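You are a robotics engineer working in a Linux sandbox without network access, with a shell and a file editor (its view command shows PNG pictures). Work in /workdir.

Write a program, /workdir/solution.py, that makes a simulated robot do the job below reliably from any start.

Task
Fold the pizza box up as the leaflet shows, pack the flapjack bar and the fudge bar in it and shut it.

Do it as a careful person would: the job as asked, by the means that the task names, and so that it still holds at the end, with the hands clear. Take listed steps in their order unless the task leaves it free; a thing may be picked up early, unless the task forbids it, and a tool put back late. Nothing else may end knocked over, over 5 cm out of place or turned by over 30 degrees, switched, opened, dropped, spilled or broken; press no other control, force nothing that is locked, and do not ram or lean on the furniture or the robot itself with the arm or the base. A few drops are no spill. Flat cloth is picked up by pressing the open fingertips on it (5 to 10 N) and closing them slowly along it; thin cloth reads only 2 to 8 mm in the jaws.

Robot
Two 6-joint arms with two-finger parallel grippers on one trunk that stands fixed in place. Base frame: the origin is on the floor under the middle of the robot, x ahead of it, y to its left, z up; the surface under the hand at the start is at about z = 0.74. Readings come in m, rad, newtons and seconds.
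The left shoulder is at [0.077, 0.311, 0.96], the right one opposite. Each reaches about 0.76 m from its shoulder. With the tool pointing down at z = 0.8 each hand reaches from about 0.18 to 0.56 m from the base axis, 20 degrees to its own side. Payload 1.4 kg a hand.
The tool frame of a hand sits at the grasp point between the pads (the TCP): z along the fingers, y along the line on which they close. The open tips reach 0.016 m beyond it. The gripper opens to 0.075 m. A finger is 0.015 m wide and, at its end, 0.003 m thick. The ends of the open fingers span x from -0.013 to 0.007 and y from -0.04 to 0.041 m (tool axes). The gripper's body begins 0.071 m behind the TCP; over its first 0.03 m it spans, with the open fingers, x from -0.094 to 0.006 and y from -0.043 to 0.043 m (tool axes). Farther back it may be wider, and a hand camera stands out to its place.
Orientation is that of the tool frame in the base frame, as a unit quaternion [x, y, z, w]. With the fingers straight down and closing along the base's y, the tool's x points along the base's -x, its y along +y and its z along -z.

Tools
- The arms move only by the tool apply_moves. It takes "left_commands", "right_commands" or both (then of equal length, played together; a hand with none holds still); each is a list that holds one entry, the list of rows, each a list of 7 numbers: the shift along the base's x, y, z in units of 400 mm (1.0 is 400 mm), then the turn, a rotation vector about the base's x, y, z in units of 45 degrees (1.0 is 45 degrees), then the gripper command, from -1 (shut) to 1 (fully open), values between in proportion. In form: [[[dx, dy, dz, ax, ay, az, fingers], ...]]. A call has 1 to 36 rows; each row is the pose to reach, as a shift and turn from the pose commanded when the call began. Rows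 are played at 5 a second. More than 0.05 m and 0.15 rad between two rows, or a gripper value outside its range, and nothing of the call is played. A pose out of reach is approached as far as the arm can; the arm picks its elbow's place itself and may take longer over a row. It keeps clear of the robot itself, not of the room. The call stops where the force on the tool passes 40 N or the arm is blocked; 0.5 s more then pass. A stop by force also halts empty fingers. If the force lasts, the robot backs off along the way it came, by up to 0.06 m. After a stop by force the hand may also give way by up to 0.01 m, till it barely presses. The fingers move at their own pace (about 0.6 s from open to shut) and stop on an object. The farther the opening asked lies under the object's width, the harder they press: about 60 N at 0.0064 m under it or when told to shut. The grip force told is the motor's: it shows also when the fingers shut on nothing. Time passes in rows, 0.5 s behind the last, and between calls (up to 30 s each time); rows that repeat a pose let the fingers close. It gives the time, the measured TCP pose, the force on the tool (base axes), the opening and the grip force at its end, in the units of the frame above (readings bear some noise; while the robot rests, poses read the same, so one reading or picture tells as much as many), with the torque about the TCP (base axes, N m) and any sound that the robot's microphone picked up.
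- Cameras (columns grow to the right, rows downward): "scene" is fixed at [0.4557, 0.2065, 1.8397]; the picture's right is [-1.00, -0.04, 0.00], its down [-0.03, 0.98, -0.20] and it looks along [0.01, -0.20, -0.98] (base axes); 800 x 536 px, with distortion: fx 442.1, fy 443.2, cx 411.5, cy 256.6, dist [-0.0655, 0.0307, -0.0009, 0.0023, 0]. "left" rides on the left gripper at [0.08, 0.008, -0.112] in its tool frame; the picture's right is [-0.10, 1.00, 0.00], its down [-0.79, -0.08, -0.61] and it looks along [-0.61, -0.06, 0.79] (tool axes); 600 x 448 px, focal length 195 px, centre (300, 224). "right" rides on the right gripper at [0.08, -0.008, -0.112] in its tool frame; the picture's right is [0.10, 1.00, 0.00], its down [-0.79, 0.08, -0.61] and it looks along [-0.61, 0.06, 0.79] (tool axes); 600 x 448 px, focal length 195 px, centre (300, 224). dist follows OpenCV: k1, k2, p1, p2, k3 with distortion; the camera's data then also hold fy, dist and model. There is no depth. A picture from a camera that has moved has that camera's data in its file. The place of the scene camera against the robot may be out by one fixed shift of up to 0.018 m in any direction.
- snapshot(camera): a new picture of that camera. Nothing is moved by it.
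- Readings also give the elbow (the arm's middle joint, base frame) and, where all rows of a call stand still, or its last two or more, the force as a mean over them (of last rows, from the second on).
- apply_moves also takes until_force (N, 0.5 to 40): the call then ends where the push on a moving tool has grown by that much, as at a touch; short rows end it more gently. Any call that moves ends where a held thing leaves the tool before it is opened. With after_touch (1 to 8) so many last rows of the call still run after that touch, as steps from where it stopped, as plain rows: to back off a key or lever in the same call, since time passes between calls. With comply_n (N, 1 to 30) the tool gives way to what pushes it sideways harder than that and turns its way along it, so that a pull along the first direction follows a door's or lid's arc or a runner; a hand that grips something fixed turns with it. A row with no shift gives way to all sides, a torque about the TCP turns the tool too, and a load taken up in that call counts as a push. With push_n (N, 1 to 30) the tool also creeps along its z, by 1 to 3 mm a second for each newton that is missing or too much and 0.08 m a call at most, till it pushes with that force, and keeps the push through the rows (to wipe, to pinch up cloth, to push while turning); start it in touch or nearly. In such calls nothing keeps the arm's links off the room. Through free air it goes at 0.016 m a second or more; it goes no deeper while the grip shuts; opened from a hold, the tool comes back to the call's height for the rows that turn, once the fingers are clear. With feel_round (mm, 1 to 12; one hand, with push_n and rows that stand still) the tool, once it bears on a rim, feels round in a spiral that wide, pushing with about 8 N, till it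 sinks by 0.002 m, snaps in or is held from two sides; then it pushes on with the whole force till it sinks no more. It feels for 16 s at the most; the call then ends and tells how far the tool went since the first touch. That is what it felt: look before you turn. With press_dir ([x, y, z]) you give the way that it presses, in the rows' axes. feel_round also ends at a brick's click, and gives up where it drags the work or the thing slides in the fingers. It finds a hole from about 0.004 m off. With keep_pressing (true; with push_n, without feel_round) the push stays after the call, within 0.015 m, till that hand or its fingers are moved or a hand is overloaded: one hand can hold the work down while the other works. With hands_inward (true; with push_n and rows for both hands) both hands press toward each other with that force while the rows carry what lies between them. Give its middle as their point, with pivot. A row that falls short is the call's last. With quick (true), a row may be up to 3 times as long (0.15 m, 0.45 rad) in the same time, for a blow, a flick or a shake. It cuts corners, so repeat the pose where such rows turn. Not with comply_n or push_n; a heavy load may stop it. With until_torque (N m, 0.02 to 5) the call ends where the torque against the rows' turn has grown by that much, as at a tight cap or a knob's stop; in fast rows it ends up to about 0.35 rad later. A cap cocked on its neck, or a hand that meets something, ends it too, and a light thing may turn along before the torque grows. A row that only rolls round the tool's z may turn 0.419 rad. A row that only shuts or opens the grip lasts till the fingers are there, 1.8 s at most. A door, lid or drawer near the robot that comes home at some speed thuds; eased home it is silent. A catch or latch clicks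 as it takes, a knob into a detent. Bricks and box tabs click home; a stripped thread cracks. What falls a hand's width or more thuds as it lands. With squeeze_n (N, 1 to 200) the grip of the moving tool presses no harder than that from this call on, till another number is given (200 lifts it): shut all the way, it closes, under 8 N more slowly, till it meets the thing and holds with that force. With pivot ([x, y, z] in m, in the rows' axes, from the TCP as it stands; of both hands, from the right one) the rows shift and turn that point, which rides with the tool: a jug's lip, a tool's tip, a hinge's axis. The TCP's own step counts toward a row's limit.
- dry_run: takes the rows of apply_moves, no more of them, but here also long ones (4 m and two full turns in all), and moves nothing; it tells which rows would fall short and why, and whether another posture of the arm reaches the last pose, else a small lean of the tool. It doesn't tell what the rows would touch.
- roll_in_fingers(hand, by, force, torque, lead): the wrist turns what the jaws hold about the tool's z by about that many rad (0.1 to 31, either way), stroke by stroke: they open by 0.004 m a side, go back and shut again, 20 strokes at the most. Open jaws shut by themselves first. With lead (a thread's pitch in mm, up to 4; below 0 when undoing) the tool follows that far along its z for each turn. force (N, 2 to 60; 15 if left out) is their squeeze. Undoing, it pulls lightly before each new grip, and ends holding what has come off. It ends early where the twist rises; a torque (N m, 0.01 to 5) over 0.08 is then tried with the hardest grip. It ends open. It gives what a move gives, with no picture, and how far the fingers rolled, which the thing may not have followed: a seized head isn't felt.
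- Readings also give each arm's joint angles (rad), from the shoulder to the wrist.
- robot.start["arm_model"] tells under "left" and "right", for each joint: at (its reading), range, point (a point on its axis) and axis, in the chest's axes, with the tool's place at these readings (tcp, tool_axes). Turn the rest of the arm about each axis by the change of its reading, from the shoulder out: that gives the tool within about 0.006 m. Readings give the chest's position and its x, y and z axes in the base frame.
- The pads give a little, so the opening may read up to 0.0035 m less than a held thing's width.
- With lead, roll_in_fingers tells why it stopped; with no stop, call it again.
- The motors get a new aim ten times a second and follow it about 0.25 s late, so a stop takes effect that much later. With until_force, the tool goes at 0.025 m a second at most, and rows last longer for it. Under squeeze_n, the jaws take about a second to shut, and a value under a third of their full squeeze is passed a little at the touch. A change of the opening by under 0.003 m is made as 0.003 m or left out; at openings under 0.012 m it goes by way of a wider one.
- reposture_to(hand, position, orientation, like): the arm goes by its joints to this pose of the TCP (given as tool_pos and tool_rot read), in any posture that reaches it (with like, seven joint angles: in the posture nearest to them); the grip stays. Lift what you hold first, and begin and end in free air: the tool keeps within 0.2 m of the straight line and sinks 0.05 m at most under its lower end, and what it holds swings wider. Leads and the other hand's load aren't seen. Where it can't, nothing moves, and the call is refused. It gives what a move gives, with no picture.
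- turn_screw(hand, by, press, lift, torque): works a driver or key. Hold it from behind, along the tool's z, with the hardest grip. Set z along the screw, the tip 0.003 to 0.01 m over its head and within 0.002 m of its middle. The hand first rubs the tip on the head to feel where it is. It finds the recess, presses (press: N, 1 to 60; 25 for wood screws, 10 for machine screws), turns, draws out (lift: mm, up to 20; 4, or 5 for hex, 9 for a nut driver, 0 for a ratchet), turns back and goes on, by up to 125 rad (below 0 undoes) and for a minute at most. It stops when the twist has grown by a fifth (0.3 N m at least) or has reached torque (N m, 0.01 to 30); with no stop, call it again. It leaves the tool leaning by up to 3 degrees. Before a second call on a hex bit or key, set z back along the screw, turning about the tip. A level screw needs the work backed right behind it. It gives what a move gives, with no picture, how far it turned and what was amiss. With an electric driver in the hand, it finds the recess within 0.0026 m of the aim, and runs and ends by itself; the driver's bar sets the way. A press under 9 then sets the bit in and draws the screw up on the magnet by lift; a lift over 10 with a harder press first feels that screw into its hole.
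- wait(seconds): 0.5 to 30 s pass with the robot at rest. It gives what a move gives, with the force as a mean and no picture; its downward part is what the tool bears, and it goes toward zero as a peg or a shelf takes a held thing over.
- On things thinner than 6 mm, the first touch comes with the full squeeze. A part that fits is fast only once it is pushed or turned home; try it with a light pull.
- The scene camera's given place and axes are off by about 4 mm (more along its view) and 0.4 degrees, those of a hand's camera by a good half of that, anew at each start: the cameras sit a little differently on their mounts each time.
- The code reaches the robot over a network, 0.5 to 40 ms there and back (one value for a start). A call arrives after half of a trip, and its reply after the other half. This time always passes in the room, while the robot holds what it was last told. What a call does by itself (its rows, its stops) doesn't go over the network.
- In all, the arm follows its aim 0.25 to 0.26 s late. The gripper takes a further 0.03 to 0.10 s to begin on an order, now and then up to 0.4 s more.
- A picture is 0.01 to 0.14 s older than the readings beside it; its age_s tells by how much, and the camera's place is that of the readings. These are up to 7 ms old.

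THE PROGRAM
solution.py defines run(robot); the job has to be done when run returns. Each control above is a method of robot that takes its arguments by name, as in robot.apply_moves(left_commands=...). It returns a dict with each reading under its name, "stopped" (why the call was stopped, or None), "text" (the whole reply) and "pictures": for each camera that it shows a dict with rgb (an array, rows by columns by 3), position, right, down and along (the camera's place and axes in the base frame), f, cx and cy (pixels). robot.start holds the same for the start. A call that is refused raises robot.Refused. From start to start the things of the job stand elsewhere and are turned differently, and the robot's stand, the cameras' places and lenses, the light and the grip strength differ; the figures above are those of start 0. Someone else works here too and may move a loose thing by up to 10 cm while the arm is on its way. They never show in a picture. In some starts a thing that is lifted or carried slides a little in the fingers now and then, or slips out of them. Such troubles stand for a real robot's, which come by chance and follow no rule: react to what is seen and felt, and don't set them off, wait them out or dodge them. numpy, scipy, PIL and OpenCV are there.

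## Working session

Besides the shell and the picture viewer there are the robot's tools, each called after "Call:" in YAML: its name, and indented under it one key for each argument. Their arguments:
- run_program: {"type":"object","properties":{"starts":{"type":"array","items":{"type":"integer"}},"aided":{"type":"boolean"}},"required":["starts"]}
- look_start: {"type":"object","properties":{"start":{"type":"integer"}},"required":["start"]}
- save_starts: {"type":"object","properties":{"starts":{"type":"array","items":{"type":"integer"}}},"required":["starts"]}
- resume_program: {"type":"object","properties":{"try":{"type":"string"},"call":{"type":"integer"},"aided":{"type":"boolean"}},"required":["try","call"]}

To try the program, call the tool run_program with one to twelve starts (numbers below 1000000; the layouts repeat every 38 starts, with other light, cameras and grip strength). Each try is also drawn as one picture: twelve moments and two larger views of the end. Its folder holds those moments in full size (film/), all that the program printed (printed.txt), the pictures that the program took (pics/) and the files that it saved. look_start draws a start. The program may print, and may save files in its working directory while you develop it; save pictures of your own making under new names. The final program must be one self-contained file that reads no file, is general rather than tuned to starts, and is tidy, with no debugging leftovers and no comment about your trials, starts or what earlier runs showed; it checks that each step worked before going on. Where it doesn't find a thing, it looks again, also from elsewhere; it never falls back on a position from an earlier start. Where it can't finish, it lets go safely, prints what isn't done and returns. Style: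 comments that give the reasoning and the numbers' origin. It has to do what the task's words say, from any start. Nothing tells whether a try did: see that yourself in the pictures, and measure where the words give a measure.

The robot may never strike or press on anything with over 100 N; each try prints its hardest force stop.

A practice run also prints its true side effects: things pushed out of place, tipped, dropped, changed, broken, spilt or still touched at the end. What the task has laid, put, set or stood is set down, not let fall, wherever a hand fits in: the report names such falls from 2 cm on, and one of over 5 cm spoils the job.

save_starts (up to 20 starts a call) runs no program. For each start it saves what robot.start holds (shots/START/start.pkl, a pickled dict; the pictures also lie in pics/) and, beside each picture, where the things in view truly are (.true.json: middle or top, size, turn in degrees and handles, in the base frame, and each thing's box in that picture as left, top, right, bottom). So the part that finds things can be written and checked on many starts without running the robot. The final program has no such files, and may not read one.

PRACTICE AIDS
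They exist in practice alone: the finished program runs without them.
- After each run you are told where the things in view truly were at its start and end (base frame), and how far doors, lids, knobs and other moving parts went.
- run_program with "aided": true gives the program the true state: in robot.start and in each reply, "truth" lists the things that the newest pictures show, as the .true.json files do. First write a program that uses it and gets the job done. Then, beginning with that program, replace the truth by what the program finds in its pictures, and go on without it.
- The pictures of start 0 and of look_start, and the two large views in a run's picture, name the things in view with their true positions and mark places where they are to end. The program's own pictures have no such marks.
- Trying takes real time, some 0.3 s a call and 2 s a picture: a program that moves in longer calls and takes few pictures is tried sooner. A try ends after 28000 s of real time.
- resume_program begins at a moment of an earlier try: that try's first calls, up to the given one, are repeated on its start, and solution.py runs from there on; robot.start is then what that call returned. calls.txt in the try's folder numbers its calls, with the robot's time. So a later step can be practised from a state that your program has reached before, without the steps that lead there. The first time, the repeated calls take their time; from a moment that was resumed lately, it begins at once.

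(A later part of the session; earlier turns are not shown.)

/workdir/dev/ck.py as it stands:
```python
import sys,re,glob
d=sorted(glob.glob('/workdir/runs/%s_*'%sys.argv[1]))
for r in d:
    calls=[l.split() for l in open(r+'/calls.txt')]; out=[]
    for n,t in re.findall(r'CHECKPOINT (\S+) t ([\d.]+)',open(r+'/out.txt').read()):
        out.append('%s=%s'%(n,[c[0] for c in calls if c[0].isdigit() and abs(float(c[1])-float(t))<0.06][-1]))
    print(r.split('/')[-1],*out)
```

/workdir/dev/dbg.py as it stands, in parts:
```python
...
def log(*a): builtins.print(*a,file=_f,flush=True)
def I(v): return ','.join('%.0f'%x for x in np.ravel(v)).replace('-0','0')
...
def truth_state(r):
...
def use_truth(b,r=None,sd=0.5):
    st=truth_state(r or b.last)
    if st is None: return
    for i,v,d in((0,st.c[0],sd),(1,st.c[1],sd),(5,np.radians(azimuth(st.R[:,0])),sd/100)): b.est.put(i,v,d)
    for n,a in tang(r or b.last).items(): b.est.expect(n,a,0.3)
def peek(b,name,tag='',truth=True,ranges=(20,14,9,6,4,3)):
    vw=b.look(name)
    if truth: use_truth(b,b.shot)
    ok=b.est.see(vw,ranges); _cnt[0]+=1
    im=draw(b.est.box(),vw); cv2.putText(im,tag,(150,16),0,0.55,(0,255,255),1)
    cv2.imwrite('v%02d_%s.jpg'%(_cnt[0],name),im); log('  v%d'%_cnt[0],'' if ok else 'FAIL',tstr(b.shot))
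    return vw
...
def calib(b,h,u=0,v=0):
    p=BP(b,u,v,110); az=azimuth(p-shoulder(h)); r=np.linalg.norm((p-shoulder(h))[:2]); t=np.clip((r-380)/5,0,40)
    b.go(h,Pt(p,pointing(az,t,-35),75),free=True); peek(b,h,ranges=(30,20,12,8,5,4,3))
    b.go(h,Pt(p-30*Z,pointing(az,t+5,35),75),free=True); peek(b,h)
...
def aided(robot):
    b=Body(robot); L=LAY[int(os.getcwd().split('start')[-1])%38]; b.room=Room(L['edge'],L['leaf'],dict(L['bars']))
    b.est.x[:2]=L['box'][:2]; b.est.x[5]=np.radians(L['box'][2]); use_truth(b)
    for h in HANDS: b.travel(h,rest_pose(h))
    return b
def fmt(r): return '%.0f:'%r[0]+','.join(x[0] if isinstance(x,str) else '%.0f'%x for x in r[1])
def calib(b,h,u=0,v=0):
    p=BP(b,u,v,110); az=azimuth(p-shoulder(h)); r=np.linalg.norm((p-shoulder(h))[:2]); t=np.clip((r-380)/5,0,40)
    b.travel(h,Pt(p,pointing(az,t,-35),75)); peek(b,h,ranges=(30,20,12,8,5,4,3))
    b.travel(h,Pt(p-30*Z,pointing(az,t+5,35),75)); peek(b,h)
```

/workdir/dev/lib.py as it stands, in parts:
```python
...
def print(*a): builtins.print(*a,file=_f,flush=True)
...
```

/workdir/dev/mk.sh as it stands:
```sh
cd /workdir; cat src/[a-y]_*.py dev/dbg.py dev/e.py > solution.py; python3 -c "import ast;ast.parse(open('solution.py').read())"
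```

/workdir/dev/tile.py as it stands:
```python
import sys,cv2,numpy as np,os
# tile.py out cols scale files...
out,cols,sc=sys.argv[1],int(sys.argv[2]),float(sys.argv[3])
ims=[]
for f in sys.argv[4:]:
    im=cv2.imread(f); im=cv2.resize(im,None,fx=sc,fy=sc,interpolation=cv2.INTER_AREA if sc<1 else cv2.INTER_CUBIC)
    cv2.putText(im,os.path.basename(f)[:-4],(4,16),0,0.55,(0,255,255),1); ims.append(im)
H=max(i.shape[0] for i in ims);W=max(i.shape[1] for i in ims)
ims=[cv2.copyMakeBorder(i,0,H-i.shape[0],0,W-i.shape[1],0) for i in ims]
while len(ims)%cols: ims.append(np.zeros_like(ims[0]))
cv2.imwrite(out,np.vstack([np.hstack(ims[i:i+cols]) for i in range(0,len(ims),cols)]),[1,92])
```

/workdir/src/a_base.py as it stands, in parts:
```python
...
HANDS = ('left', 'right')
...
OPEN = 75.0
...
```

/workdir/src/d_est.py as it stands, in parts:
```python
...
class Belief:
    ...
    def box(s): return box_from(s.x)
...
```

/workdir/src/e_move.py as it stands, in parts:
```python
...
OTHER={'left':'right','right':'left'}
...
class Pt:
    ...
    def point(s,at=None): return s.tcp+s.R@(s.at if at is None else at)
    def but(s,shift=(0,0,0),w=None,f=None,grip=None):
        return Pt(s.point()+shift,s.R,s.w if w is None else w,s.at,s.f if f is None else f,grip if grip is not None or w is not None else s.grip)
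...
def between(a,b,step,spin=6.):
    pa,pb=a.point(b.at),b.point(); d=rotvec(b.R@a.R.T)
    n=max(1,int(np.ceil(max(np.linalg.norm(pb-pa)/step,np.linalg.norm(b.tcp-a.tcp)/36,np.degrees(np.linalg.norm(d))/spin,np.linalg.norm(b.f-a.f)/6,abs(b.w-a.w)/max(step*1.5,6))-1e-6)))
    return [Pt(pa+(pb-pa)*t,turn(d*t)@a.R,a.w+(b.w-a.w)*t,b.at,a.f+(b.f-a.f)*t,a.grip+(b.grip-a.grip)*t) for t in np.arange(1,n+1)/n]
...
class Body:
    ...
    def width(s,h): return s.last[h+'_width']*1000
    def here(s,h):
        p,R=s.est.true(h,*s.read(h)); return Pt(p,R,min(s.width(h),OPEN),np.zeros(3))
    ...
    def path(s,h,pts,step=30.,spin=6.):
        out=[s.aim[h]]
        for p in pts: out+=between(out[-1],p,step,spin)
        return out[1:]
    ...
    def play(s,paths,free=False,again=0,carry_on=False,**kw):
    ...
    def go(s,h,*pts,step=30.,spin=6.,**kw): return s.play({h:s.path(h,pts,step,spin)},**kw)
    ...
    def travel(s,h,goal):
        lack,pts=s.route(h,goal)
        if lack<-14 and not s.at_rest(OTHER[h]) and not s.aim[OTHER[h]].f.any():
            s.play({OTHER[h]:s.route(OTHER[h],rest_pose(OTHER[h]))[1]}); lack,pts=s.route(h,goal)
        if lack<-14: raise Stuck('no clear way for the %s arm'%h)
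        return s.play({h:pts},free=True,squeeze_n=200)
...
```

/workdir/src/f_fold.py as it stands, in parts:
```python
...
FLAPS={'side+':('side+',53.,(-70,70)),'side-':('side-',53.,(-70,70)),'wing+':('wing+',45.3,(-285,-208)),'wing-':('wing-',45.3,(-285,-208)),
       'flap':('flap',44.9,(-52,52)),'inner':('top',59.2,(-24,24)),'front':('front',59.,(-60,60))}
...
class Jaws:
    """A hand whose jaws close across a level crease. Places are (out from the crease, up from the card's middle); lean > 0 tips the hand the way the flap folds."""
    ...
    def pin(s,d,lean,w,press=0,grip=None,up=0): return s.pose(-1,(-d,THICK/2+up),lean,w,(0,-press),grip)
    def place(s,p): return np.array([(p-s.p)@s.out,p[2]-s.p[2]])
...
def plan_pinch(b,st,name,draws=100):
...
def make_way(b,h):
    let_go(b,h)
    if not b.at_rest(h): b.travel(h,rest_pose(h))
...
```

```bash
cd /workdir; cat runs/028_start26/out.txt; echo;  sed -n '/CHECKPOINT sides/,$p;/^shift/,/there/p' runs/028_start14/out.txt | uniq; python3 dev/ck.py 028
```

```text
  v1  B404,-175,85
  v2  
  v3  
  v4  
side- 13:r,-1,1,-0
  v5  
d17 50,34,65 r 3,-67,-8 err 2,2,-10 F -1,0,14 w47/0 | side-=11
  v6  
d18 66,40,61 r 4,-64,-10 err 3,5,-12 F -1,0,14 w38/0 | side-=20 B397,-174,85
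  v7  
   !! row 5 (right hand): the force on the tool passed its limit at 40 []
d20 66,33,61 r 1,-62,-4 err 0,4,-6 F -1,0,17 w55/1 | side-=66
  v8  side-=30 B384,-173,87
d24 145,46,17 r 4,-75,7 err 3,-13,4 F -3,-4,17 w43/9 | side-=81 B374,-172,88
  v9  side-=44
   !! row 30 (right hand): the held thing left the tool; the commanded []
   !! row 1 (right hand): the held thing left the tool; the commanded  []
d32 145,46,21 r 4,-55,-6 err 3,0,-9 F 0,-1,14 w12/1 | side-=136 fear-=-2 bear-=-2 B366,-171,89
  v10  side-=78
shift 365,-171,89 -> 395,-140,90 4:s,r,-1,-0,-25,3 side- 1
  v11  
grasp r -1,-93,35 err -1,2,-1 F 1,0,2 w3/8 | 
there r 33,-120,35 err 0,3,-1 F -1,2,1 w3/8 | side-=80 B395,-141,90
  v12  side-=78
side+ 6:r,1,-12,-37
  v13  
d17 50,34,65 r -21,73,-3 err -9,3,-6 F 1,0,11 w51/0 | side+=11
  v14  
d18 66,40,61 r -20,77,-4 err -8,8,-6 F 2,2,12 w47/0 | side+=20
  v15  
d20 66,33,61 r -21,77,-3 err -9,10,-6 F 1,0,15 w48/0 | side+=25
  v16  B400,-140,90
d22 145,46,15 r -22,92,13 err -10,27,10 F 2,4,15 w48/7 | side+=60 side-=76
  v17  side+=31 B404,-141,90
d24 145,46,17 r -22,89,12 err -10,27,9 F 2,2,14 w46/8 | side+=75
  v18  side+=42 B410,-142,89
   !!  ['the right forearm leant on something, up to 8 N']
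d30 145,46,20 r -24,65,-2 err -12,9,-4 F 3,0,10 w14/0 | side+=133 side-=73
   !!  ['the right forearm leant on something, up to 8 N']
   !!  ['the right forearm leant on something, up to 8 N']
  v19  side+=76 side-=78
CHECKPOINT sides t 171.5
inner -1:r,1,16,-0
  v20  
d11 50,39,66 r 136,13,-6 err 3,-3,-8 F 5,0,14 w52/14 | top=26 inner=17
  v21  top=7 inner=1 B410,-155,89
d11 66,46,63 r 136,15,-6 err 2,-1,-9 F 2,2,19 w52/9 | top=34 inner=24 B411,-160,90
  v22  top=13 inner=7 B411,-168,90
d14 66,37,63 r 131,15,-5 err 1,-1,-7 F 5,-2,14 w49/4 | top=35 inner=25 B412,-175,90
  v23  top=14 inner=9
d15 81,46,59 r 129,16,-5 err 0,0,-8 F 5,0,18 w50/8 | top=38 inner=46
  v24  top=17 inner=24 B412,-186,90
d26 145,46,18 r 115,17,-4 err -4,1,-7 F 1,1,20 w15/13 | top=80 inner=80
  v25  top=44 inner=44
shift 412,-185,90 -> 395,-130,90 4:s,r,1,-0,-1,0 side+ 1
  v26  
grasp r -1,96,34 err -1,1,-2 F -1,2,0 w3/13 | 
there r 52,115,35 err -2,2,-1 F -3,0,0 w3/13 | B393,-133,90
  v27  
CHECKPOINT inner t 240.6
fear- 5:l,21,-11,44,23,0 0.1 hold -258,-6,0,0,2
hold r -258,-1,-1 err 0,5,-4 F 0,0,16 w0/41 | 
  v28  
swept l 55,-75,33 err -3,-14,8 F 4,3,1 w0/41 | side-=94 fear-=-0 B375,-134,93
settled l 54,-72,29 err -6,-21,9 F -3,-6,0 w0/41 | side-=100
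  v29  side-=78
fear+ 10:l,20,-7,-68,27,0 0.5 hold -258,-6,0,0,2
  v30  
swept l 57,79,29 err -1,17,-2 F 4,4,3 w0/40 | side+=96 B384,-134,92
settled l 56,69,29 err -5,18,-4 F -4,-2,-2 w0/41 | side+=105
  v31  side+=76
bear- 13:r,18,21,-72,30,0 0.3 hold 116,10,6,-2,-48
hold l 118,12,1 err 3,1,-2 F -1,-1,20 w0/41 | 
  v32  
swept r -55,-66,36 err 2,-2,4 F 0,2,2 w0/41 | side-=69 bear-=142
settled r -58,-63,33 err 2,-2,4 F 0,-5,-2 w0/41 | bear-=140
  v33  bear-=80
bear+ 13:r,7,16,-95,23,0 0.0 hold 116,10,6,-2,-48
  v34  
swept r -55,67,25 err 3,5,-1 F -2,-3,-2 w0/41 | side+=71 bear+=149
settled r -58,61,27 err 4,3,-1 F 1,-1,0 w0/40 | bear+=142
  v35  bear+=81
CHECKPOINT ears t 323.8
front 6:r,1,1,-4
  v36  
d11 64,46,64 r 74,2,-11 err -6,1,-13 F 0,-1,17 w36/0 | front=2 top=78 inner=71
  v37  front=-0 top=41 inner=42
d11 64,46,64 r 85,6,-10 err 5,5,-13 F 4,-1,17 w38/0 | top=12 inner=16 B386,-170,92
  v38  B388,-178,92
d11 64,46,64 r 81,1,-10 err 1,-1,-13 F 6,-2,13 w38/0 | 
  v39  B388,-190,92
d11 64,46,64 r 81,2,-10 err 1,1,-13 F 6,2,15 w37/0 | 
  v40  B388,-202,92
d11 64,46,64 r 80,1,-10 err 0,0,-13 F 5,-3,15 w38/0 | inner=15
  v41  B388,-212,92
d11 64,46,64 r 80,1,-10 err 0,0,-13 F 6,-1,16 w37/0 | 
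  v42  B388,-223,92
CHECKPOINT front t 412.5
roll 3:l,1,3,-20 -130,-2,9,6,-9
hold r -131,7,-1 err -1,8,-3 F 0,-1,18 w0/41 | 
  v43  
under l 149,0,3 err 3,-4,20 F 1,0,10 w75/0 | front=-2 top=2
up l 63,17,62 err -28,14,19 F 6,5,0 w75/0 | top=11
  v44  
half l 62,23,39 err -30,20,9 F 7,5,1 w45/0 | 
  v45  
down l 53,21,42 err -40,18,15 F -3,-2,0 w3/4 | 
  v46  
squeeze l 77,8,12 err -16,4,2 F -3,-1,-2 w0/13 | 
 l 77,8,12 err -16,4,2 F -2,0,-1 w0/13 | 
  v47  
CHECKPOINT roll t 441.4

028_start14
028_start26 sides=78 inner=111 ears=149 front=184 roll=199
```

```bash
cd /workdir; cat runs/028_start14/out.txt; python3 dev/tile.py view/a.jpg 3 0.7 runs/028_start14/v0[567]*.jpg runs/028_start26/v2[89]*.jpg runs/028_start26/v37*.jpg
```

```text
  v1  B317,-191,110
  v2  
  v3  
  v4  
side- 10:l,1,31,-20
  v5  
d17 50,34,65 l 35,-62,-4 err 4,7,-7 F 4,1,21 w45/0 | 
  v6  
d17 50,34,65 l 35,-62,-4 err 4,8,-6 F 1,1,20 w47/0 | 
  v7  B321,-190,110
d17 50,34,65 l 36,-61,-4 err 5,8,-7 F 4,1,21 w43/0 | 
  v8 FAIL 
d17 50,34,65 l 38,-62,-5 err 6,8,-7 F 8,2,22 w43/0 | B326,-189,109
  v9 FAIL 
d17 50,34,65 l 37,-62,-3 err 6,7,-6 F 9,3,24 w48/0 | 
  v10 FAIL 
d17 50,34,65 l 27,-66,3 err -4,3,0 F 7,2,23 w48/0 | B330,-189,109
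  v11 FAIL 
```

View /workdir/view/a.jpg

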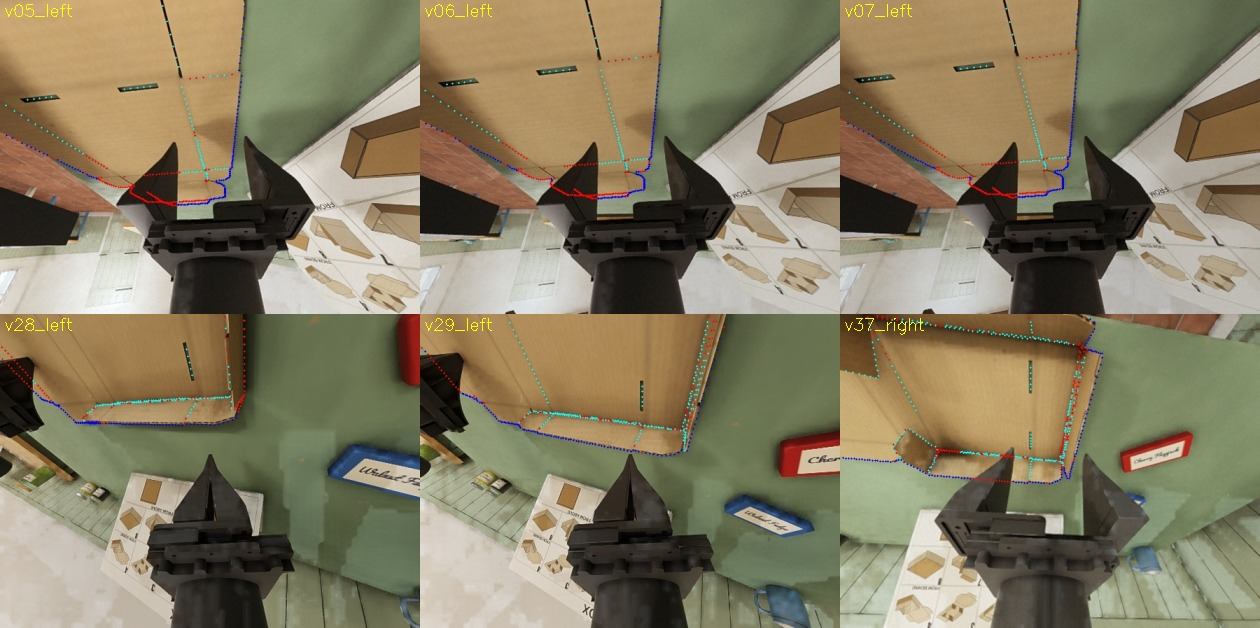

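```bash
cd /workdir; cat > dev/e.py <<'E'
def probe(b,name,how):
    crease,L,_=FLAPS[name]; h=how[0]; make_way(b,OTHER[h]); b.travel(h,Jaws(b.est.box(),crease,*how).pin(15,0,OPEN,up=30)); d=OPEN-5-L
    for lean0 in(-11,-8,-5,-2,1):
        peek(b,h) if lean0==-11 else use_truth(b); J=Jaws(b.est.box(),crease,*how)
        above=J.pin(d,lean0,OPEN,up=14); b.go(h,above,step=15,free=True,squeeze_n=200)
        off=(above.point()-b.here(h).point(above.at))*[1,1,0]
        rows=b.path(h,[J.pin(d,lean0,OPEN,up=4).but(off*0.7),J.pin(d,lean0,OPEN,22)],step=12); rows+=rows[-1:]
        b.play({h:rows},again=2)
        def tips():
            me=b.here(h); return np.array([J.place(me.point(J.tip+Y*k*J.sign*me.w/2)) for k in(-1,1)])
        A=tips(); c0=truth_state(b.last).c; T=np.array(b.last[h+'_ft_torque'])@J.axis
        rows=between(rows[-1],J.pin(d,lean0,70,22,55),2.7); rows+=rows[-1:]*3
        b.play({h:rows},again=2,squeeze_n=12); B=tips()
        log(lean0,'lean%.1f'%np.degrees((A[1,1]-A[0,1])/75),'T%.2f'%T,'Fz%.0f'%b.last[h+'_force'][2],'tips',I(A[:,0]),'z',I(A[:,1]),'moved',I(B[:,0]-A[:,0]),'card%.0f'%((truth_state(b.last).c-c0)@J.out),'w%.0f/%.0f'%(b.width(h),b.last[h+'_finger_force']))
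        b.go(h,J.pin(d,lean0,OPEN,5),above,step=15,squeeze_n=200)
    b.go(h,J.pin(d,0,OPEN,up=50))
def run(robot):
    b=aided(robot)
    for h in HANDS: calib(b,h,u=60*(h=='left')); make_way(b,h)
    for name in('side-','side+','inner'):
        r=plan_pinch(b,b.est.box(),name); log(name,fmt(r))
        if r[0]>-5: probe(b,name,r[1])
E
sh dev/mk.sh; cat > dev/brief.sh <<'E'
cd /workdir; for d in runs/$1_*; do echo "== ${d##*start}"; grep -v '^  v[0-9]* *$' $d/out.txt; grep -A3 Error $d/printed.txt | tail -2; done
E
```

```text
(no output)
```

Call:
run_program:
  starts: [14,29,26]
  aided: true

```text
start 14: the program ran to its end; ended at 124 s after 86 calls; force stops 0; side effects: none; picture: runs/029_start14/film.png
truly, at the start (base frame, m): pizza box middle [0.317, -0.191, 0.741], turned -160.0 degrees; flapjack bar middle [0.477, 0.087, 0.748], turned -7.0 degrees; pizza box inside top [0.317, -0.193, 0.743], turned -160.0 degrees; fudge bar middle [0.516, 0.217, 0.748], turned 120.0 degrees; pizza box back wall middle [0.358, -0.302, 0.741], turned to -0.0 degrees (shut 90.0, open 0.0); pizza box left back ear middle [0.464, -0.262, 0.741], turned to 0.0 degrees (shut 90.0, open 0.0); pizza box left side middle [0.423, -0.152, 0.741], turned to 0.0 degrees (shut 90.0, open 0.0); pizza box right back ear middle [0.252, -0.341, 0.741], turned to 0.0 degrees (shut 90.0, open 0.0); pizza box right side middle [0.211, -0.23, 0.741], turned to 0.0 degrees (shut 90.0, open 0.0); pizza box lid middle [0.397, -0.408, 0.741], turned to 0.0 degrees (shut 90.0, open 0.0); pizza box front wall middle [0.275, -0.08, 0.741], turned to -0.0 degrees (shut 90.0, open 0.0); pizza box left lid wing middle [0.495, -0.375, 0.741], turned to 0.0 degrees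 (shut 90.0, open 0.0); pizza box right lid wing middle [0.302, -0.447, 0.741], turned to 0.0 degrees (shut 90.0, open 0.0); pizza box left front ear middle [0.382, -0.041, 0.741], turned to -0.0 degrees (shut 90.0, open 0.0); pizza box wall top middle [0.265, -0.052, 0.741], turned to -0.0 degrees (shut 90.0, open 0.0); pizza box right front ear middle [0.17, -0.12, 0.741], turned to -0.0 degrees (shut 90.0, open 0.0)
truly, at the end (base frame, m): pizza box middle [0.317, -0.187, 0.742], turned -159.0 degrees; flapjack bar middle [0.477, 0.087, 0.748], turned -7.0 degrees; pizza box inside top [0.317, -0.188, 0.743], turned -159.0 degrees; fudge bar middle [0.516, 0.217, 0.748], turned 120.0 degrees; pizza box inner wall middle [0.253, -0.021, 0.742], turned to -0.1 degrees (shut 90.0, open 0.0); pizza box wall top middle [0.263, -0.048, 0.742], turned to 0.2 degrees (shut 90.0, open 0.0); pizza box front wall middle [0.274, -0.076, 0.742], turned to -0.0 degrees (shut 90.0, open 0.0); pizza box left front ear middle [0.38, -0.036, 0.742], turned to 0.0 degrees (shut 90.0, open 0.0); pizza box left side middle [0.422, -0.146, 0.742], turned to 0.3 degrees (shut 90.0, open 0.0); pizza box right side middle [0.211, -0.227, 0.742], turned to 0.0 degrees (shut 90.0, open 0.0); pizza box back wall middle [0.359, -0.297, 0.742], turned to -0.0 degrees (shut 90.0, open 0.0); pizza box left back ear middle [0.464, -0.256, 0.742], turned to 0.0 degrees (shut 90.0, open 0.0); pizza box right back ear middle [0.254, -0.337, 0.742], turned to 0.0 degrees (shut 90.0, open 0.0); leaflet middle [0.672, -0.164, 0.873], turned -84.0 degrees; pizza box lid middle [0.4, -0.402, 0.741], turned to 0.0 degrees (shut 90.0, open 0.0); pizza box left lid wing middle [0.497, -0.369, 0.742],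 turned to 0.0 degrees (shut 90.0, open 0.0)
truly, parts that move: pizza box back wall turns from 90 (shut) to 0 (open) degrees: -0 at the start, -0 to -0 on the way, -0 at the end; pizza box left back ear turns from 90 (shut) to 0 (open) degrees: 0 at the start, 0 to 0 on the way, 0 at the end; pizza box left side turns from 90 (shut) to 0 (open) degrees: 0 at the start, 0 to 0.8 on the way, 0.3 at the end; pizza box right back ear turns from 90 (shut) to 0 (open) degrees: 0 at the start, 0 to 0 on the way, 0 at the end; pizza box right side turns from 90 (shut) to 0 (open) degrees: 0 at the start, 0 to 0 on the way, 0 at the end; pizza box lid turns from 90 (shut) to 0 (open) degrees: 0 at the start, 0 to 0 on the way, 0 at the end; pizza box front wall turns from 90 (shut) to 0 (open) degrees: -0 at the start, -0 to -0 on the way, -0 at the end; pizza box left lid wing turns from 90 (shut) to 0 (open) degrees: 0 at the start, 0 to 0 on the way, 0 at the end

start 29: the program ran to its end; ended at 118 s after 83 calls; force stops 3, the hardest at 40 N; side effects: none; picture: runs/029_start29/film.png
truly, at the start (base frame, m): pizza box middle [0.406, -0.162, 0.741], turned 153.0 degrees; flapjack bar middle [0.417, 0.118, 0.748], turned -122.0 degrees; pizza box inside top [0.405, -0.164, 0.743], turned 153.0 degrees; fudge bar middle [0.642, 0.001, 0.748], turned -149.0 degrees; pizza box back wall middle [0.352, -0.268, 0.741], turned to -0.0 degrees (shut 90.0, open 0.0); pizza box right back ear middle [0.252, -0.216, 0.741], turned to 0.0 degrees (shut 90.0, open 0.0); pizza box right side middle [0.305, -0.111, 0.741], turned to 0.0 degrees (shut 90.0, open 0.0); pizza box lid middle [0.301, -0.369, 0.741], turned to 0.0 degrees (shut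 90.0, open 0.0); pizza box right lid wing middle [0.208, -0.325, 0.741], turned to 0.0 degrees (shut 90.0, open 0.0); pizza box left back ear middle [0.453, -0.318, 0.741], turned to 0.0 degrees (shut 90.0, open 0.0); pizza box left side middle [0.507, -0.214, 0.741], turned to 0.0 degrees (shut 90.0, open 0.0); pizza box left lid wing middle [0.391, -0.418, 0.741], turned to 0.0 degrees (shut 90.0, open 0.0); pizza box front wall middle [0.459, -0.057, 0.741], turned to -0.0 degrees (shut 90.0, open 0.0); pizza box lid flap middle [0.252, -0.465, 0.741], turned to 0.0 degrees (shut 90.0, open 0.0); pizza box right front ear middle [0.358, -0.007, 0.741], turned to -0.0 degrees (shut 90.0, open 0.0); leaflet middle [0.538, -0.464, 0.873], turned -132.0 degrees
truly, at the end (base frame, m): pizza box middle [0.41, -0.152, 0.742], turned 154.0 degrees; flapjack bar middle [0.417, 0.118, 0.748], turned -122.0 degrees; pizza box inside top [0.409, -0.154, 0.743], turned 154.0 degrees; fudge bar middle [0.642, 0.001, 0.748], turned -149.0 degrees; pizza box inner wall middle [0.488, 0.007, 0.742], turned to -0.1 degrees (shut 90.0, open 0.0); pizza box wall top middle [0.475, -0.019, 0.742], turned to 0.2 degrees (shut 90.0, open 0.0); pizza box front wall middle [0.462, -0.046, 0.742], turned to -0.0 degrees (shut 90.0, open 0.0); pizza box right front ear middle [0.36, 0.003, 0.742], turned to 0.0 degrees (shut 90.0, open 0.0); pizza box left front ear middle [0.563, -0.096, 0.742], turned to 0.2 degrees (shut 90.0, open 0.0); pizza box right side middle [0.308, -0.102, 0.742], turned to 0.0 degrees (shut 90.0, open 0.0); pizza box left side middle [0.512, -0.202, 0.742], turned to 0.0 degrees (shut 90.0, open 0.0); pizza box back wall middle [0.358, -0.258, 0.742], turned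 to -0.0 degrees (shut 90.0, open 0.0); pizza box right back ear middle [0.257, -0.208, 0.742], turned to 0.0 degrees (shut 90.0, open 0.0); pizza box left back ear middle [0.46, -0.307, 0.742], turned to 0.0 degrees (shut 90.0, open 0.0); pizza box lid middle [0.308, -0.36, 0.741], turned to 0.0 degrees (shut 90.0, open 0.0); pizza box right lid wing middle [0.214, -0.318, 0.742], turned to 0.0 degrees (shut 90.0, open 0.0)
truly, parts that move: pizza box back wall turns from 90 (shut) to 0 (open) degrees: -0 at the start, -0 to -0 on the way, -0 at the end; pizza box right back ear turns from 90 (shut) to 0 (open) degrees: 0 at the start, 0 to 0 on the way, 0 at the end; pizza box right side turns from 90 (shut) to 0 (open) degrees: 0 at the start, 0 to 0 on the way, 0 at the end; pizza box lid turns from 90 (shut) to 0 (open) degrees: 0 at the start, 0 to 0 on the way, 0 at the end; pizza box right lid wing turns from 90 (shut) to 0 (open) degrees: 0 at the start, 0 to 0 on the way, 0 at the end; pizza box left back ear turns from 90 (shut) to 0 (open) degrees: 0 at the start, 0 to 0 on the way, 0 at the end; pizza box left side turns from 90 (shut) to 0 (open) degrees: 0 at the start, 0 to 0.6 on the way, 0 at the end; pizza box left lid wing turns from 90 (shut) to 0 (open) degrees: 0 at the start, 0 to 0 on the way, 0 at the end

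start 26: the program ran to its end; ended at 120 s after 81 calls; force stops 0; side effects: none; picture: runs/029_start26/film.png
truly, at the start (base frame, m): pizza box middle [0.404, -0.175, 0.741], turned 175.0 degrees; flapjack bar middle [0.431, 0.183, 0.748], turned 121.0 degrees; pizza box inside top [0.404, -0.176, 0.743], turned 175.0 degrees; fudge bar middle [0.575, 0.191, 0.748], turned 79.0 degrees; pizza box right side middle [0.292, -0.164, 0.741], turned to -0.0 degrees (shut 90.0, open 0.0); pizza box right front ear middle [0.303, -0.047, 0.741], turned to -0.0 degrees (shut 90.0, open 0.0); pizza box right back ear middle [0.281, -0.281, 0.741], turned to 0.0 degrees (shut 90.0, open 0.0); pizza box front wall middle [0.416, -0.057, 0.741], turned to -0.0 degrees (shut 90.0, open 0.0); pizza box wall top middle [0.419, -0.027, 0.741], turned to -0.0 degrees (shut 90.0, open 0.0); pizza box back wall middle [0.393, -0.292, 0.741], turned to -0.0 degrees (shut 90.0, open 0.0); pizza box inner wall middle [0.421, 0.002, 0.741], turned to -0.0 degrees (shut 90.0, open 0.0); pizza box left side middle [0.517, -0.185, 0.741], turned to 0.0 degrees (shut 90.0, open 0.0); pizza box left front ear middle [0.528, -0.068, 0.741], turned to -0.0 degrees (shut 90.0, open 0.0); pizza box right lid wing middle [0.28, -0.399, 0.741], turned to 0.0 degrees (shut 90.0, open 0.0); pizza box left back ear middle [0.506, -0.302, 0.741], turned to 0.0 degrees (shut 90.0, open 0.0); pizza box lid middle [0.382, -0.405, 0.741], turned to 0.0 degrees (shut 90.0, open 0.0)
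truly, at the end (base frame, m): pizza box middle [0.415, -0.174, 0.742], turned 174.0 degrees; flapjack bar middle [0.431, 0.183, 0.748], turned 121.0 degrees; pizza box inside top [0.415, -0.176, 0.743], turned 174.0 degrees; fudge bar middle [0.575, 0.191, 0.748], turned 79.0 degrees; pizza box inner wall middle [0.434, 0.003, 0.742], turned to -0.1 degrees (shut 90.0, open 0.0); pizza box wall top middle [0.43, -0.027, 0.742], turned to 0.1 degrees (shut 90.0, open 0.0); pizza box front wall middle [0.427, -0.056, 0.742], turned to -0.0 degrees (shut 90.0, open 0.0); pizza box right front ear middle [0.315, -0.045, 0.742], turned to 0.4 degrees (shut 90.0, open 0.0); pizza box left front ear middle [0.54, -0.069, 0.742], turned to 0.0 degrees (shut 90.0, open 0.0); pizza box right side middle [0.303, -0.162, 0.742], turned to 0.1 degrees (shut 90.0, open 0.0); pizza box left side middle [0.528, -0.186, 0.742], turned to 0.0 degrees (shut 90.0, open 0.0); pizza box back wall middle [0.403, -0.292, 0.741], turned to 0.0 degrees (shut 90.0, open 0.0); pizza box right back ear middle [0.291, -0.279, 0.742], turned to 0.8 degrees (shut 90.0, open 0.0); pizza box left back ear middle [0.515, -0.303, 0.742], turned to 0.0 degrees (shut 90.0, open 0.0); leaflet middle [0.783, -0.148, 0.873], turned -87.0 degrees; pizza box lid middle [0.391, -0.404, 0.741], turned to 0.0 degrees (shut 90.0, open 0.0)
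truly, parts that move: pizza box right side turns from 90 (shut) to 0 (open) degrees: -0 at the start, -0 to 0.4 on the way, 0.1 at the end; pizza box right front ear turns from 90 (shut) to 0 (open) degrees: -0 at the start, -0 to 0.4 on the way, 0.4 at the end; pizza box right back ear turns from 90 (shut) to 0 (open) degrees: 0 at the start, 0 to 0.8 on the way, 0.8 at the end; pizza box front wall turns from 90 (shut) to 0 (open) degrees: -0 at the start, -0 to -0 on the way, -0 at the end; pizza box wall top turns from 90 (shut) to 0 (open) degrees: -0 at the start, -0 to 0.3 on the way, 0.1 at the end; pizza box back wall turns from 90 (shut) to 0 (open) degrees: -0 at the start, -0 to -0 on the way, 0 at the end; pizza box inner wall turns from 90 (shut) to 0 (open) degrees: -0 at the start, -0.1 to 0.1 on the way, -0.1 at the end; pizza box left side turns from 90 (shut) to 0 (open) degrees: 0 at the start, 0 to 0.6 on the way, 0 at the end
```

```bash
cd /workdir; sh dev/brief.sh 029 | grep -v '^  v'
```

```text
== 14
side- 10:l,1,31,-20
   !! row 7 (left hand): the arm was blocked (hand on something outsid []
   !!  ["left OOR: row 3 (row 3: the arm can't take that pose from this posture; short by 0.01 m and 0.017 rad)"]
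-11 lean-8.4 T-0.00 Fz26 tips -24,50 z 11,0 moved 11,-6 card-1 w57/0
-8 lean-3.9 T0.91 Fz24 tips -21,53 z 2,-3 moved 18,-1 card0 w55/2
-5 lean-1.9 T-0.10 Fz22 tips -13,61 z -1,-3 moved 3,-6 card2 w65/10
-2 lean-1.1 T-0.87 Fz21 tips -17,58 z -1,-2 moved 0,-7 card0 w67/12
1 lean1.5 T-0.81 Fz21 tips -17,58 z 0,2 moved 1,-17 card0 w57/0
side+ -2:r,-1,-64,8
   !!  ["right OOR: row 2 (row 2: the arm would meet the robot's body; short by 0.007 m and 0.052 rad)"]
   !!  ["right OOR: row 1 (row 1: the arm would meet the robot's body; short by 0.015 m and 0.035 rad)"]
-11 lean-8.7 T0.06 Fz1 tips -15,59 z 15,3 moved 5,-12 card0 w57/0
   !!  ["right OOR: row 2 (row 2: the arm would meet the robot's body; short by 0.012 m and 0.052 rad)"]
-8 lean-7.5 T0.00 Fz0 tips -14,60 z 8,-2 moved 8,-9 card-2 w57/0
   !!  ["right OOR: row 3 (row 3: the arm would meet the robot's body; short by 0.008 m and 0.035 rad)"]
-5 lean-2.3 T0.30 Fz2 tips -7,67 z -1,-4 moved 8,-9 card2 w58/0
   !!  ["right OOR: row 5 (row 5: the arm would meet the robot's body; short by 0.012 m and 0.052 rad)"]
-2 lean1.2 T-0.73 Fz13 tips -6,69 z -3,-1 moved 2,-15 card1 w58/8
1 lean3.9 T-0.58 Fz10 tips -4,70 z -2,3 moved 3,-16 card1 w56/0
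inner -2:r,1,-22,1
-11 lean-7.2 T0.48 Fz12 tips -7,66 z 4,-6 moved 15,-3 card0 w56/0
-8 lean-4.1 T0.40 Fz13 tips -7,67 z 0,-6 moved 12,-4 card2 w58/2
-5 lean-2.4 T0.29 Fz9 tips -6,68 z -3,-6 moved 6,-7 card3 w61/6
-2 lean-1.2 T-0.42 Fz12 tips -10,64 z -3,-5 moved 0,-7 card0 w67/8
1 lean1.4 T-0.46 Fz13 tips -9,65 z -3,-1 moved 1,-16 card1 w57/1
== 26
side- 13:r,-1,1,-0
-11 lean-10.4 T0.64 Fz17 tips -14,59 z 4,-9 moved 16,-2 card0 w55/0
-8 lean-7.4 T0.68 Fz15 tips -16,58 z 1,-9 moved 17,-2 card0 w55/0
-5 lean-4.8 T0.80 Fz12 tips -18,56 z -3,-10 moved 12,-4 card2 w58/9
-2 lean-2.9 T-0.16 Fz17 tips -22,52 z -5,-9 moved 1,-2 card0 w72/13
1 lean-0.5 T-0.69 Fz17 tips -23,51 z -5,-5 moved 3,-15 card1 w56/3
side+ 8:r,1,19,-32
-11 lean-10.5 T-1.02 Fz24 tips -9,65 z -6,-20 moved 0,-11 card0 w63/8
-8 lean-7.6 T-1.00 Fz24 tips -8,66 z -5,-15 moved 1,-11 card0 w63/16
-5 lean-4.2 T-1.16 Fz27 tips -9,65 z -5,-11 moved 1,-9 card1 w65/14
-2 lean-1.4 T-1.15 Fz25 tips -9,66 z -5,-7 moved 1,-9 card0 w65/15
1 lean1.8 T-1.10 Fz25 tips -10,64 z -5,-3 moved 0,-17 card1 w57/2
inner -1:r,1,8,-0
-11 lean-9.5 T0.56 Fz18 tips -6,67 z 4,-9 moved 17,-1 card0 w55/0
-8 lean-6.8 T0.53 Fz16 tips -10,64 z 0,-9 moved 18,-1 card0 w55/0
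-5 lean-3.6 T0.63 Fz16 tips -10,64 z -4,-9 moved 7,-4 card3 w63/11
-2 lean-2.6 T-0.33 Fz16 tips -14,61 z -5,-9 moved 1,-5 card1 w70/14
1 lean0.3 T-0.79 Fz17 tips -15,59 z -5,-5 moved 1,-17 card1 w56/1
== 29
side- 13:r,-1,1,-0
-11 lean-9.9 T0.54 Fz17 tips -15,58 z 4,-9 moved 17,-3 card0 w55/0
-8 lean-6.1 T0.64 Fz16 tips -16,58 z -2,-10 moved 17,-2 card0 w56/0
-5 lean-4.1 T0.59 Fz16 tips -18,56 z -4,-9 moved 8,-3 card1 w63/10
-2 lean-2.7 T-0.63 Fz15 tips -22,53 z -5,-9 moved 1,-2 card1 w72/12
1 lean-0.4 T-0.81 Fz15 tips -23,52 z -5,-5 moved 3,-11 card0 w61/6
side+ 12:r,1,-0,-9
-11 lean-7.9 T1.07 Fz31 tips -9,64 z 2,-9 moved 17,-1 card0 w55/0
-8 lean-4.2 T0.88 Fz26 tips -10,64 z -2,-8 moved 15,-2 card3 w56/4
-5 lean-1.2 T0.81 Fz25 tips -9,66 z -4,-5 moved 4,-6 card3 w64/10
-2 lean-0.2 T-0.81 Fz25 tips -11,64 z -3,-3 moved 1,-10 card0 w64/14
1 lean2.2 T-0.83 Fz24 tips -12,63 z -3,0 moved 2,-16 card1 w57/0
inner -2:r,1,19,-9
   !! row 2 (right hand): the arm was blocked (hand on something outsi []
-11 lean-9.8 T0.89 Fz5 tips -11,62 z 1,-12 moved 16,3 card-0 w60/0
   !! row 3 (right hand): the force on the tool passed its limit at 40 []
   !! row 5 (right hand): the arm was blocked (hand on something outsi []
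   !! row 5 (right hand): the force on the tool passed its limit at 40 []
   !! row 4 (right hand): the arm was blocked (hand on something outsi []
-8 lean-6.2 T0.10 Fz2 tips -14,61 z 8,0 moved 18,-1 card-1 w56/0
   !! row 3 (right hand): the force on the tool passed its limit at 40 []
-5 lean-4.7 T0.50 Fz18 tips -9,66 z -1,-7 moved 11,-5 card2 w59/8
-2 lean-1.9 T-0.95 Fz17 tips -9,66 z -4,-7 moved -1,-7 card0 w69/14
1 lean0.5 T-1.03 Fz17 tips -12,62 z -6,-5 moved 1,-17 card0 w57/1
```

```bash
cd /workdir; cat > dev/chain.py <<'E'
import numpy as np
from scipy.optimize import fsolve
arc=lambda r,a:r*np.array([np.cos(np.radians(a)),np.sin(np.radians(a))])
g=lambda t:np.minimum(t,13.5+0.414*(t-13.5))
for beta in(0,20,35):
    x=np.array([5,3,3,50.]); out=[]
    for th in range(20,231,15):
        def f(x):
            a,t,i,F=x; P=[np.zeros(2),arc(53,a),arc(53,a)+arc(6.9,a+t)]; C=P[2]+arc(np.interp(th,[50,65],[52,35]),th); d=arc(1,max(th,59)+90-beta)
            return [g(v)-F*((C-p)[0]*d[1]-(C-p)[1]*d[0])/1000 for v,p in zip(x,P)]+[a+t+i-th]
        x=fsolve(f,x); out.append('%d:%.0f/%.0f/%.0f %.1fN'%(th,*x[:3],np.radians(x[3])*0.35))
    print(beta,' '.join(out))
E
python3 dev/chain.py
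```

```text
0 20:10/5/5 0.7N 35:18/9/8 1.0N 50:29/11/10 1.2N 65:43/12/10 1.7N 80:53/15/12 2.1N 95:61/20/14 2.4N 110:66/25/18 2.7N 125:68/32/24 3.1N 140:53/48/39 4.2N 155:72/47/37 4.4N 170:92/46/34 4.7N 185:111/45/32 4.9N 200:130/43/30 5.2N 215:149/42/29 5.4N 230:167/42/27 5.7N
20 20:10/5/5 0.6N 35:19/9/8 0.9N 50:30/11/9 1.1N 65:44/11/9 1.7N 80:56/13/11 2.0N 95:65/17/12 2.3N 110:74/22/15 2.6N 125:81/26/18 2.9N 140:87/31/22 3.2N 155:91/37/27 3.6N 170:88/47/36 4.2N 185:91/54/41 4.9N 200:110/53/39 5.2N 215:128/52/37 5.4N 230:146/51/36 5.7N
35 20:10/5/5 0.6N 35:19/8/7 0.9N 50:31/10/9 1.2N 65:45/11/9 1.9N 80:57/13/10 2.2N 95:68/16/12 2.5N 110:78/19/13 2.8N 125:87/23/15 3.0N 140:95/27/18 3.3N 155:103/31/21 3.6N 170:109/36/25 3.9N 185:114/41/30 4.3N 200:114/50/36 4.9N 215:115/58/43 5.7N 230:133/57/41 6.0N/workdir/dev/chain.py:11: RuntimeWarning: The iteration is not making good progress, as measured by the 
 improvement from the last ten iterations.
  x=fsolve(f,x); out.append('%d:%.0f/%.0f/%.0f %.1fN'%(th,*x[:3],np.radians(x[3])*0.35))
/workdir/dev/chain.py:11: RuntimeWarning: The iteration is not making good progress, as measured by the 
 improvement from the last five Jacobian evaluations.
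  x=fsolve(f,x); out.append('%d:%.0f/%.0f/%.0f %.1fN'%(th,*x[:3],np.radians(x[3])*0.35))
```

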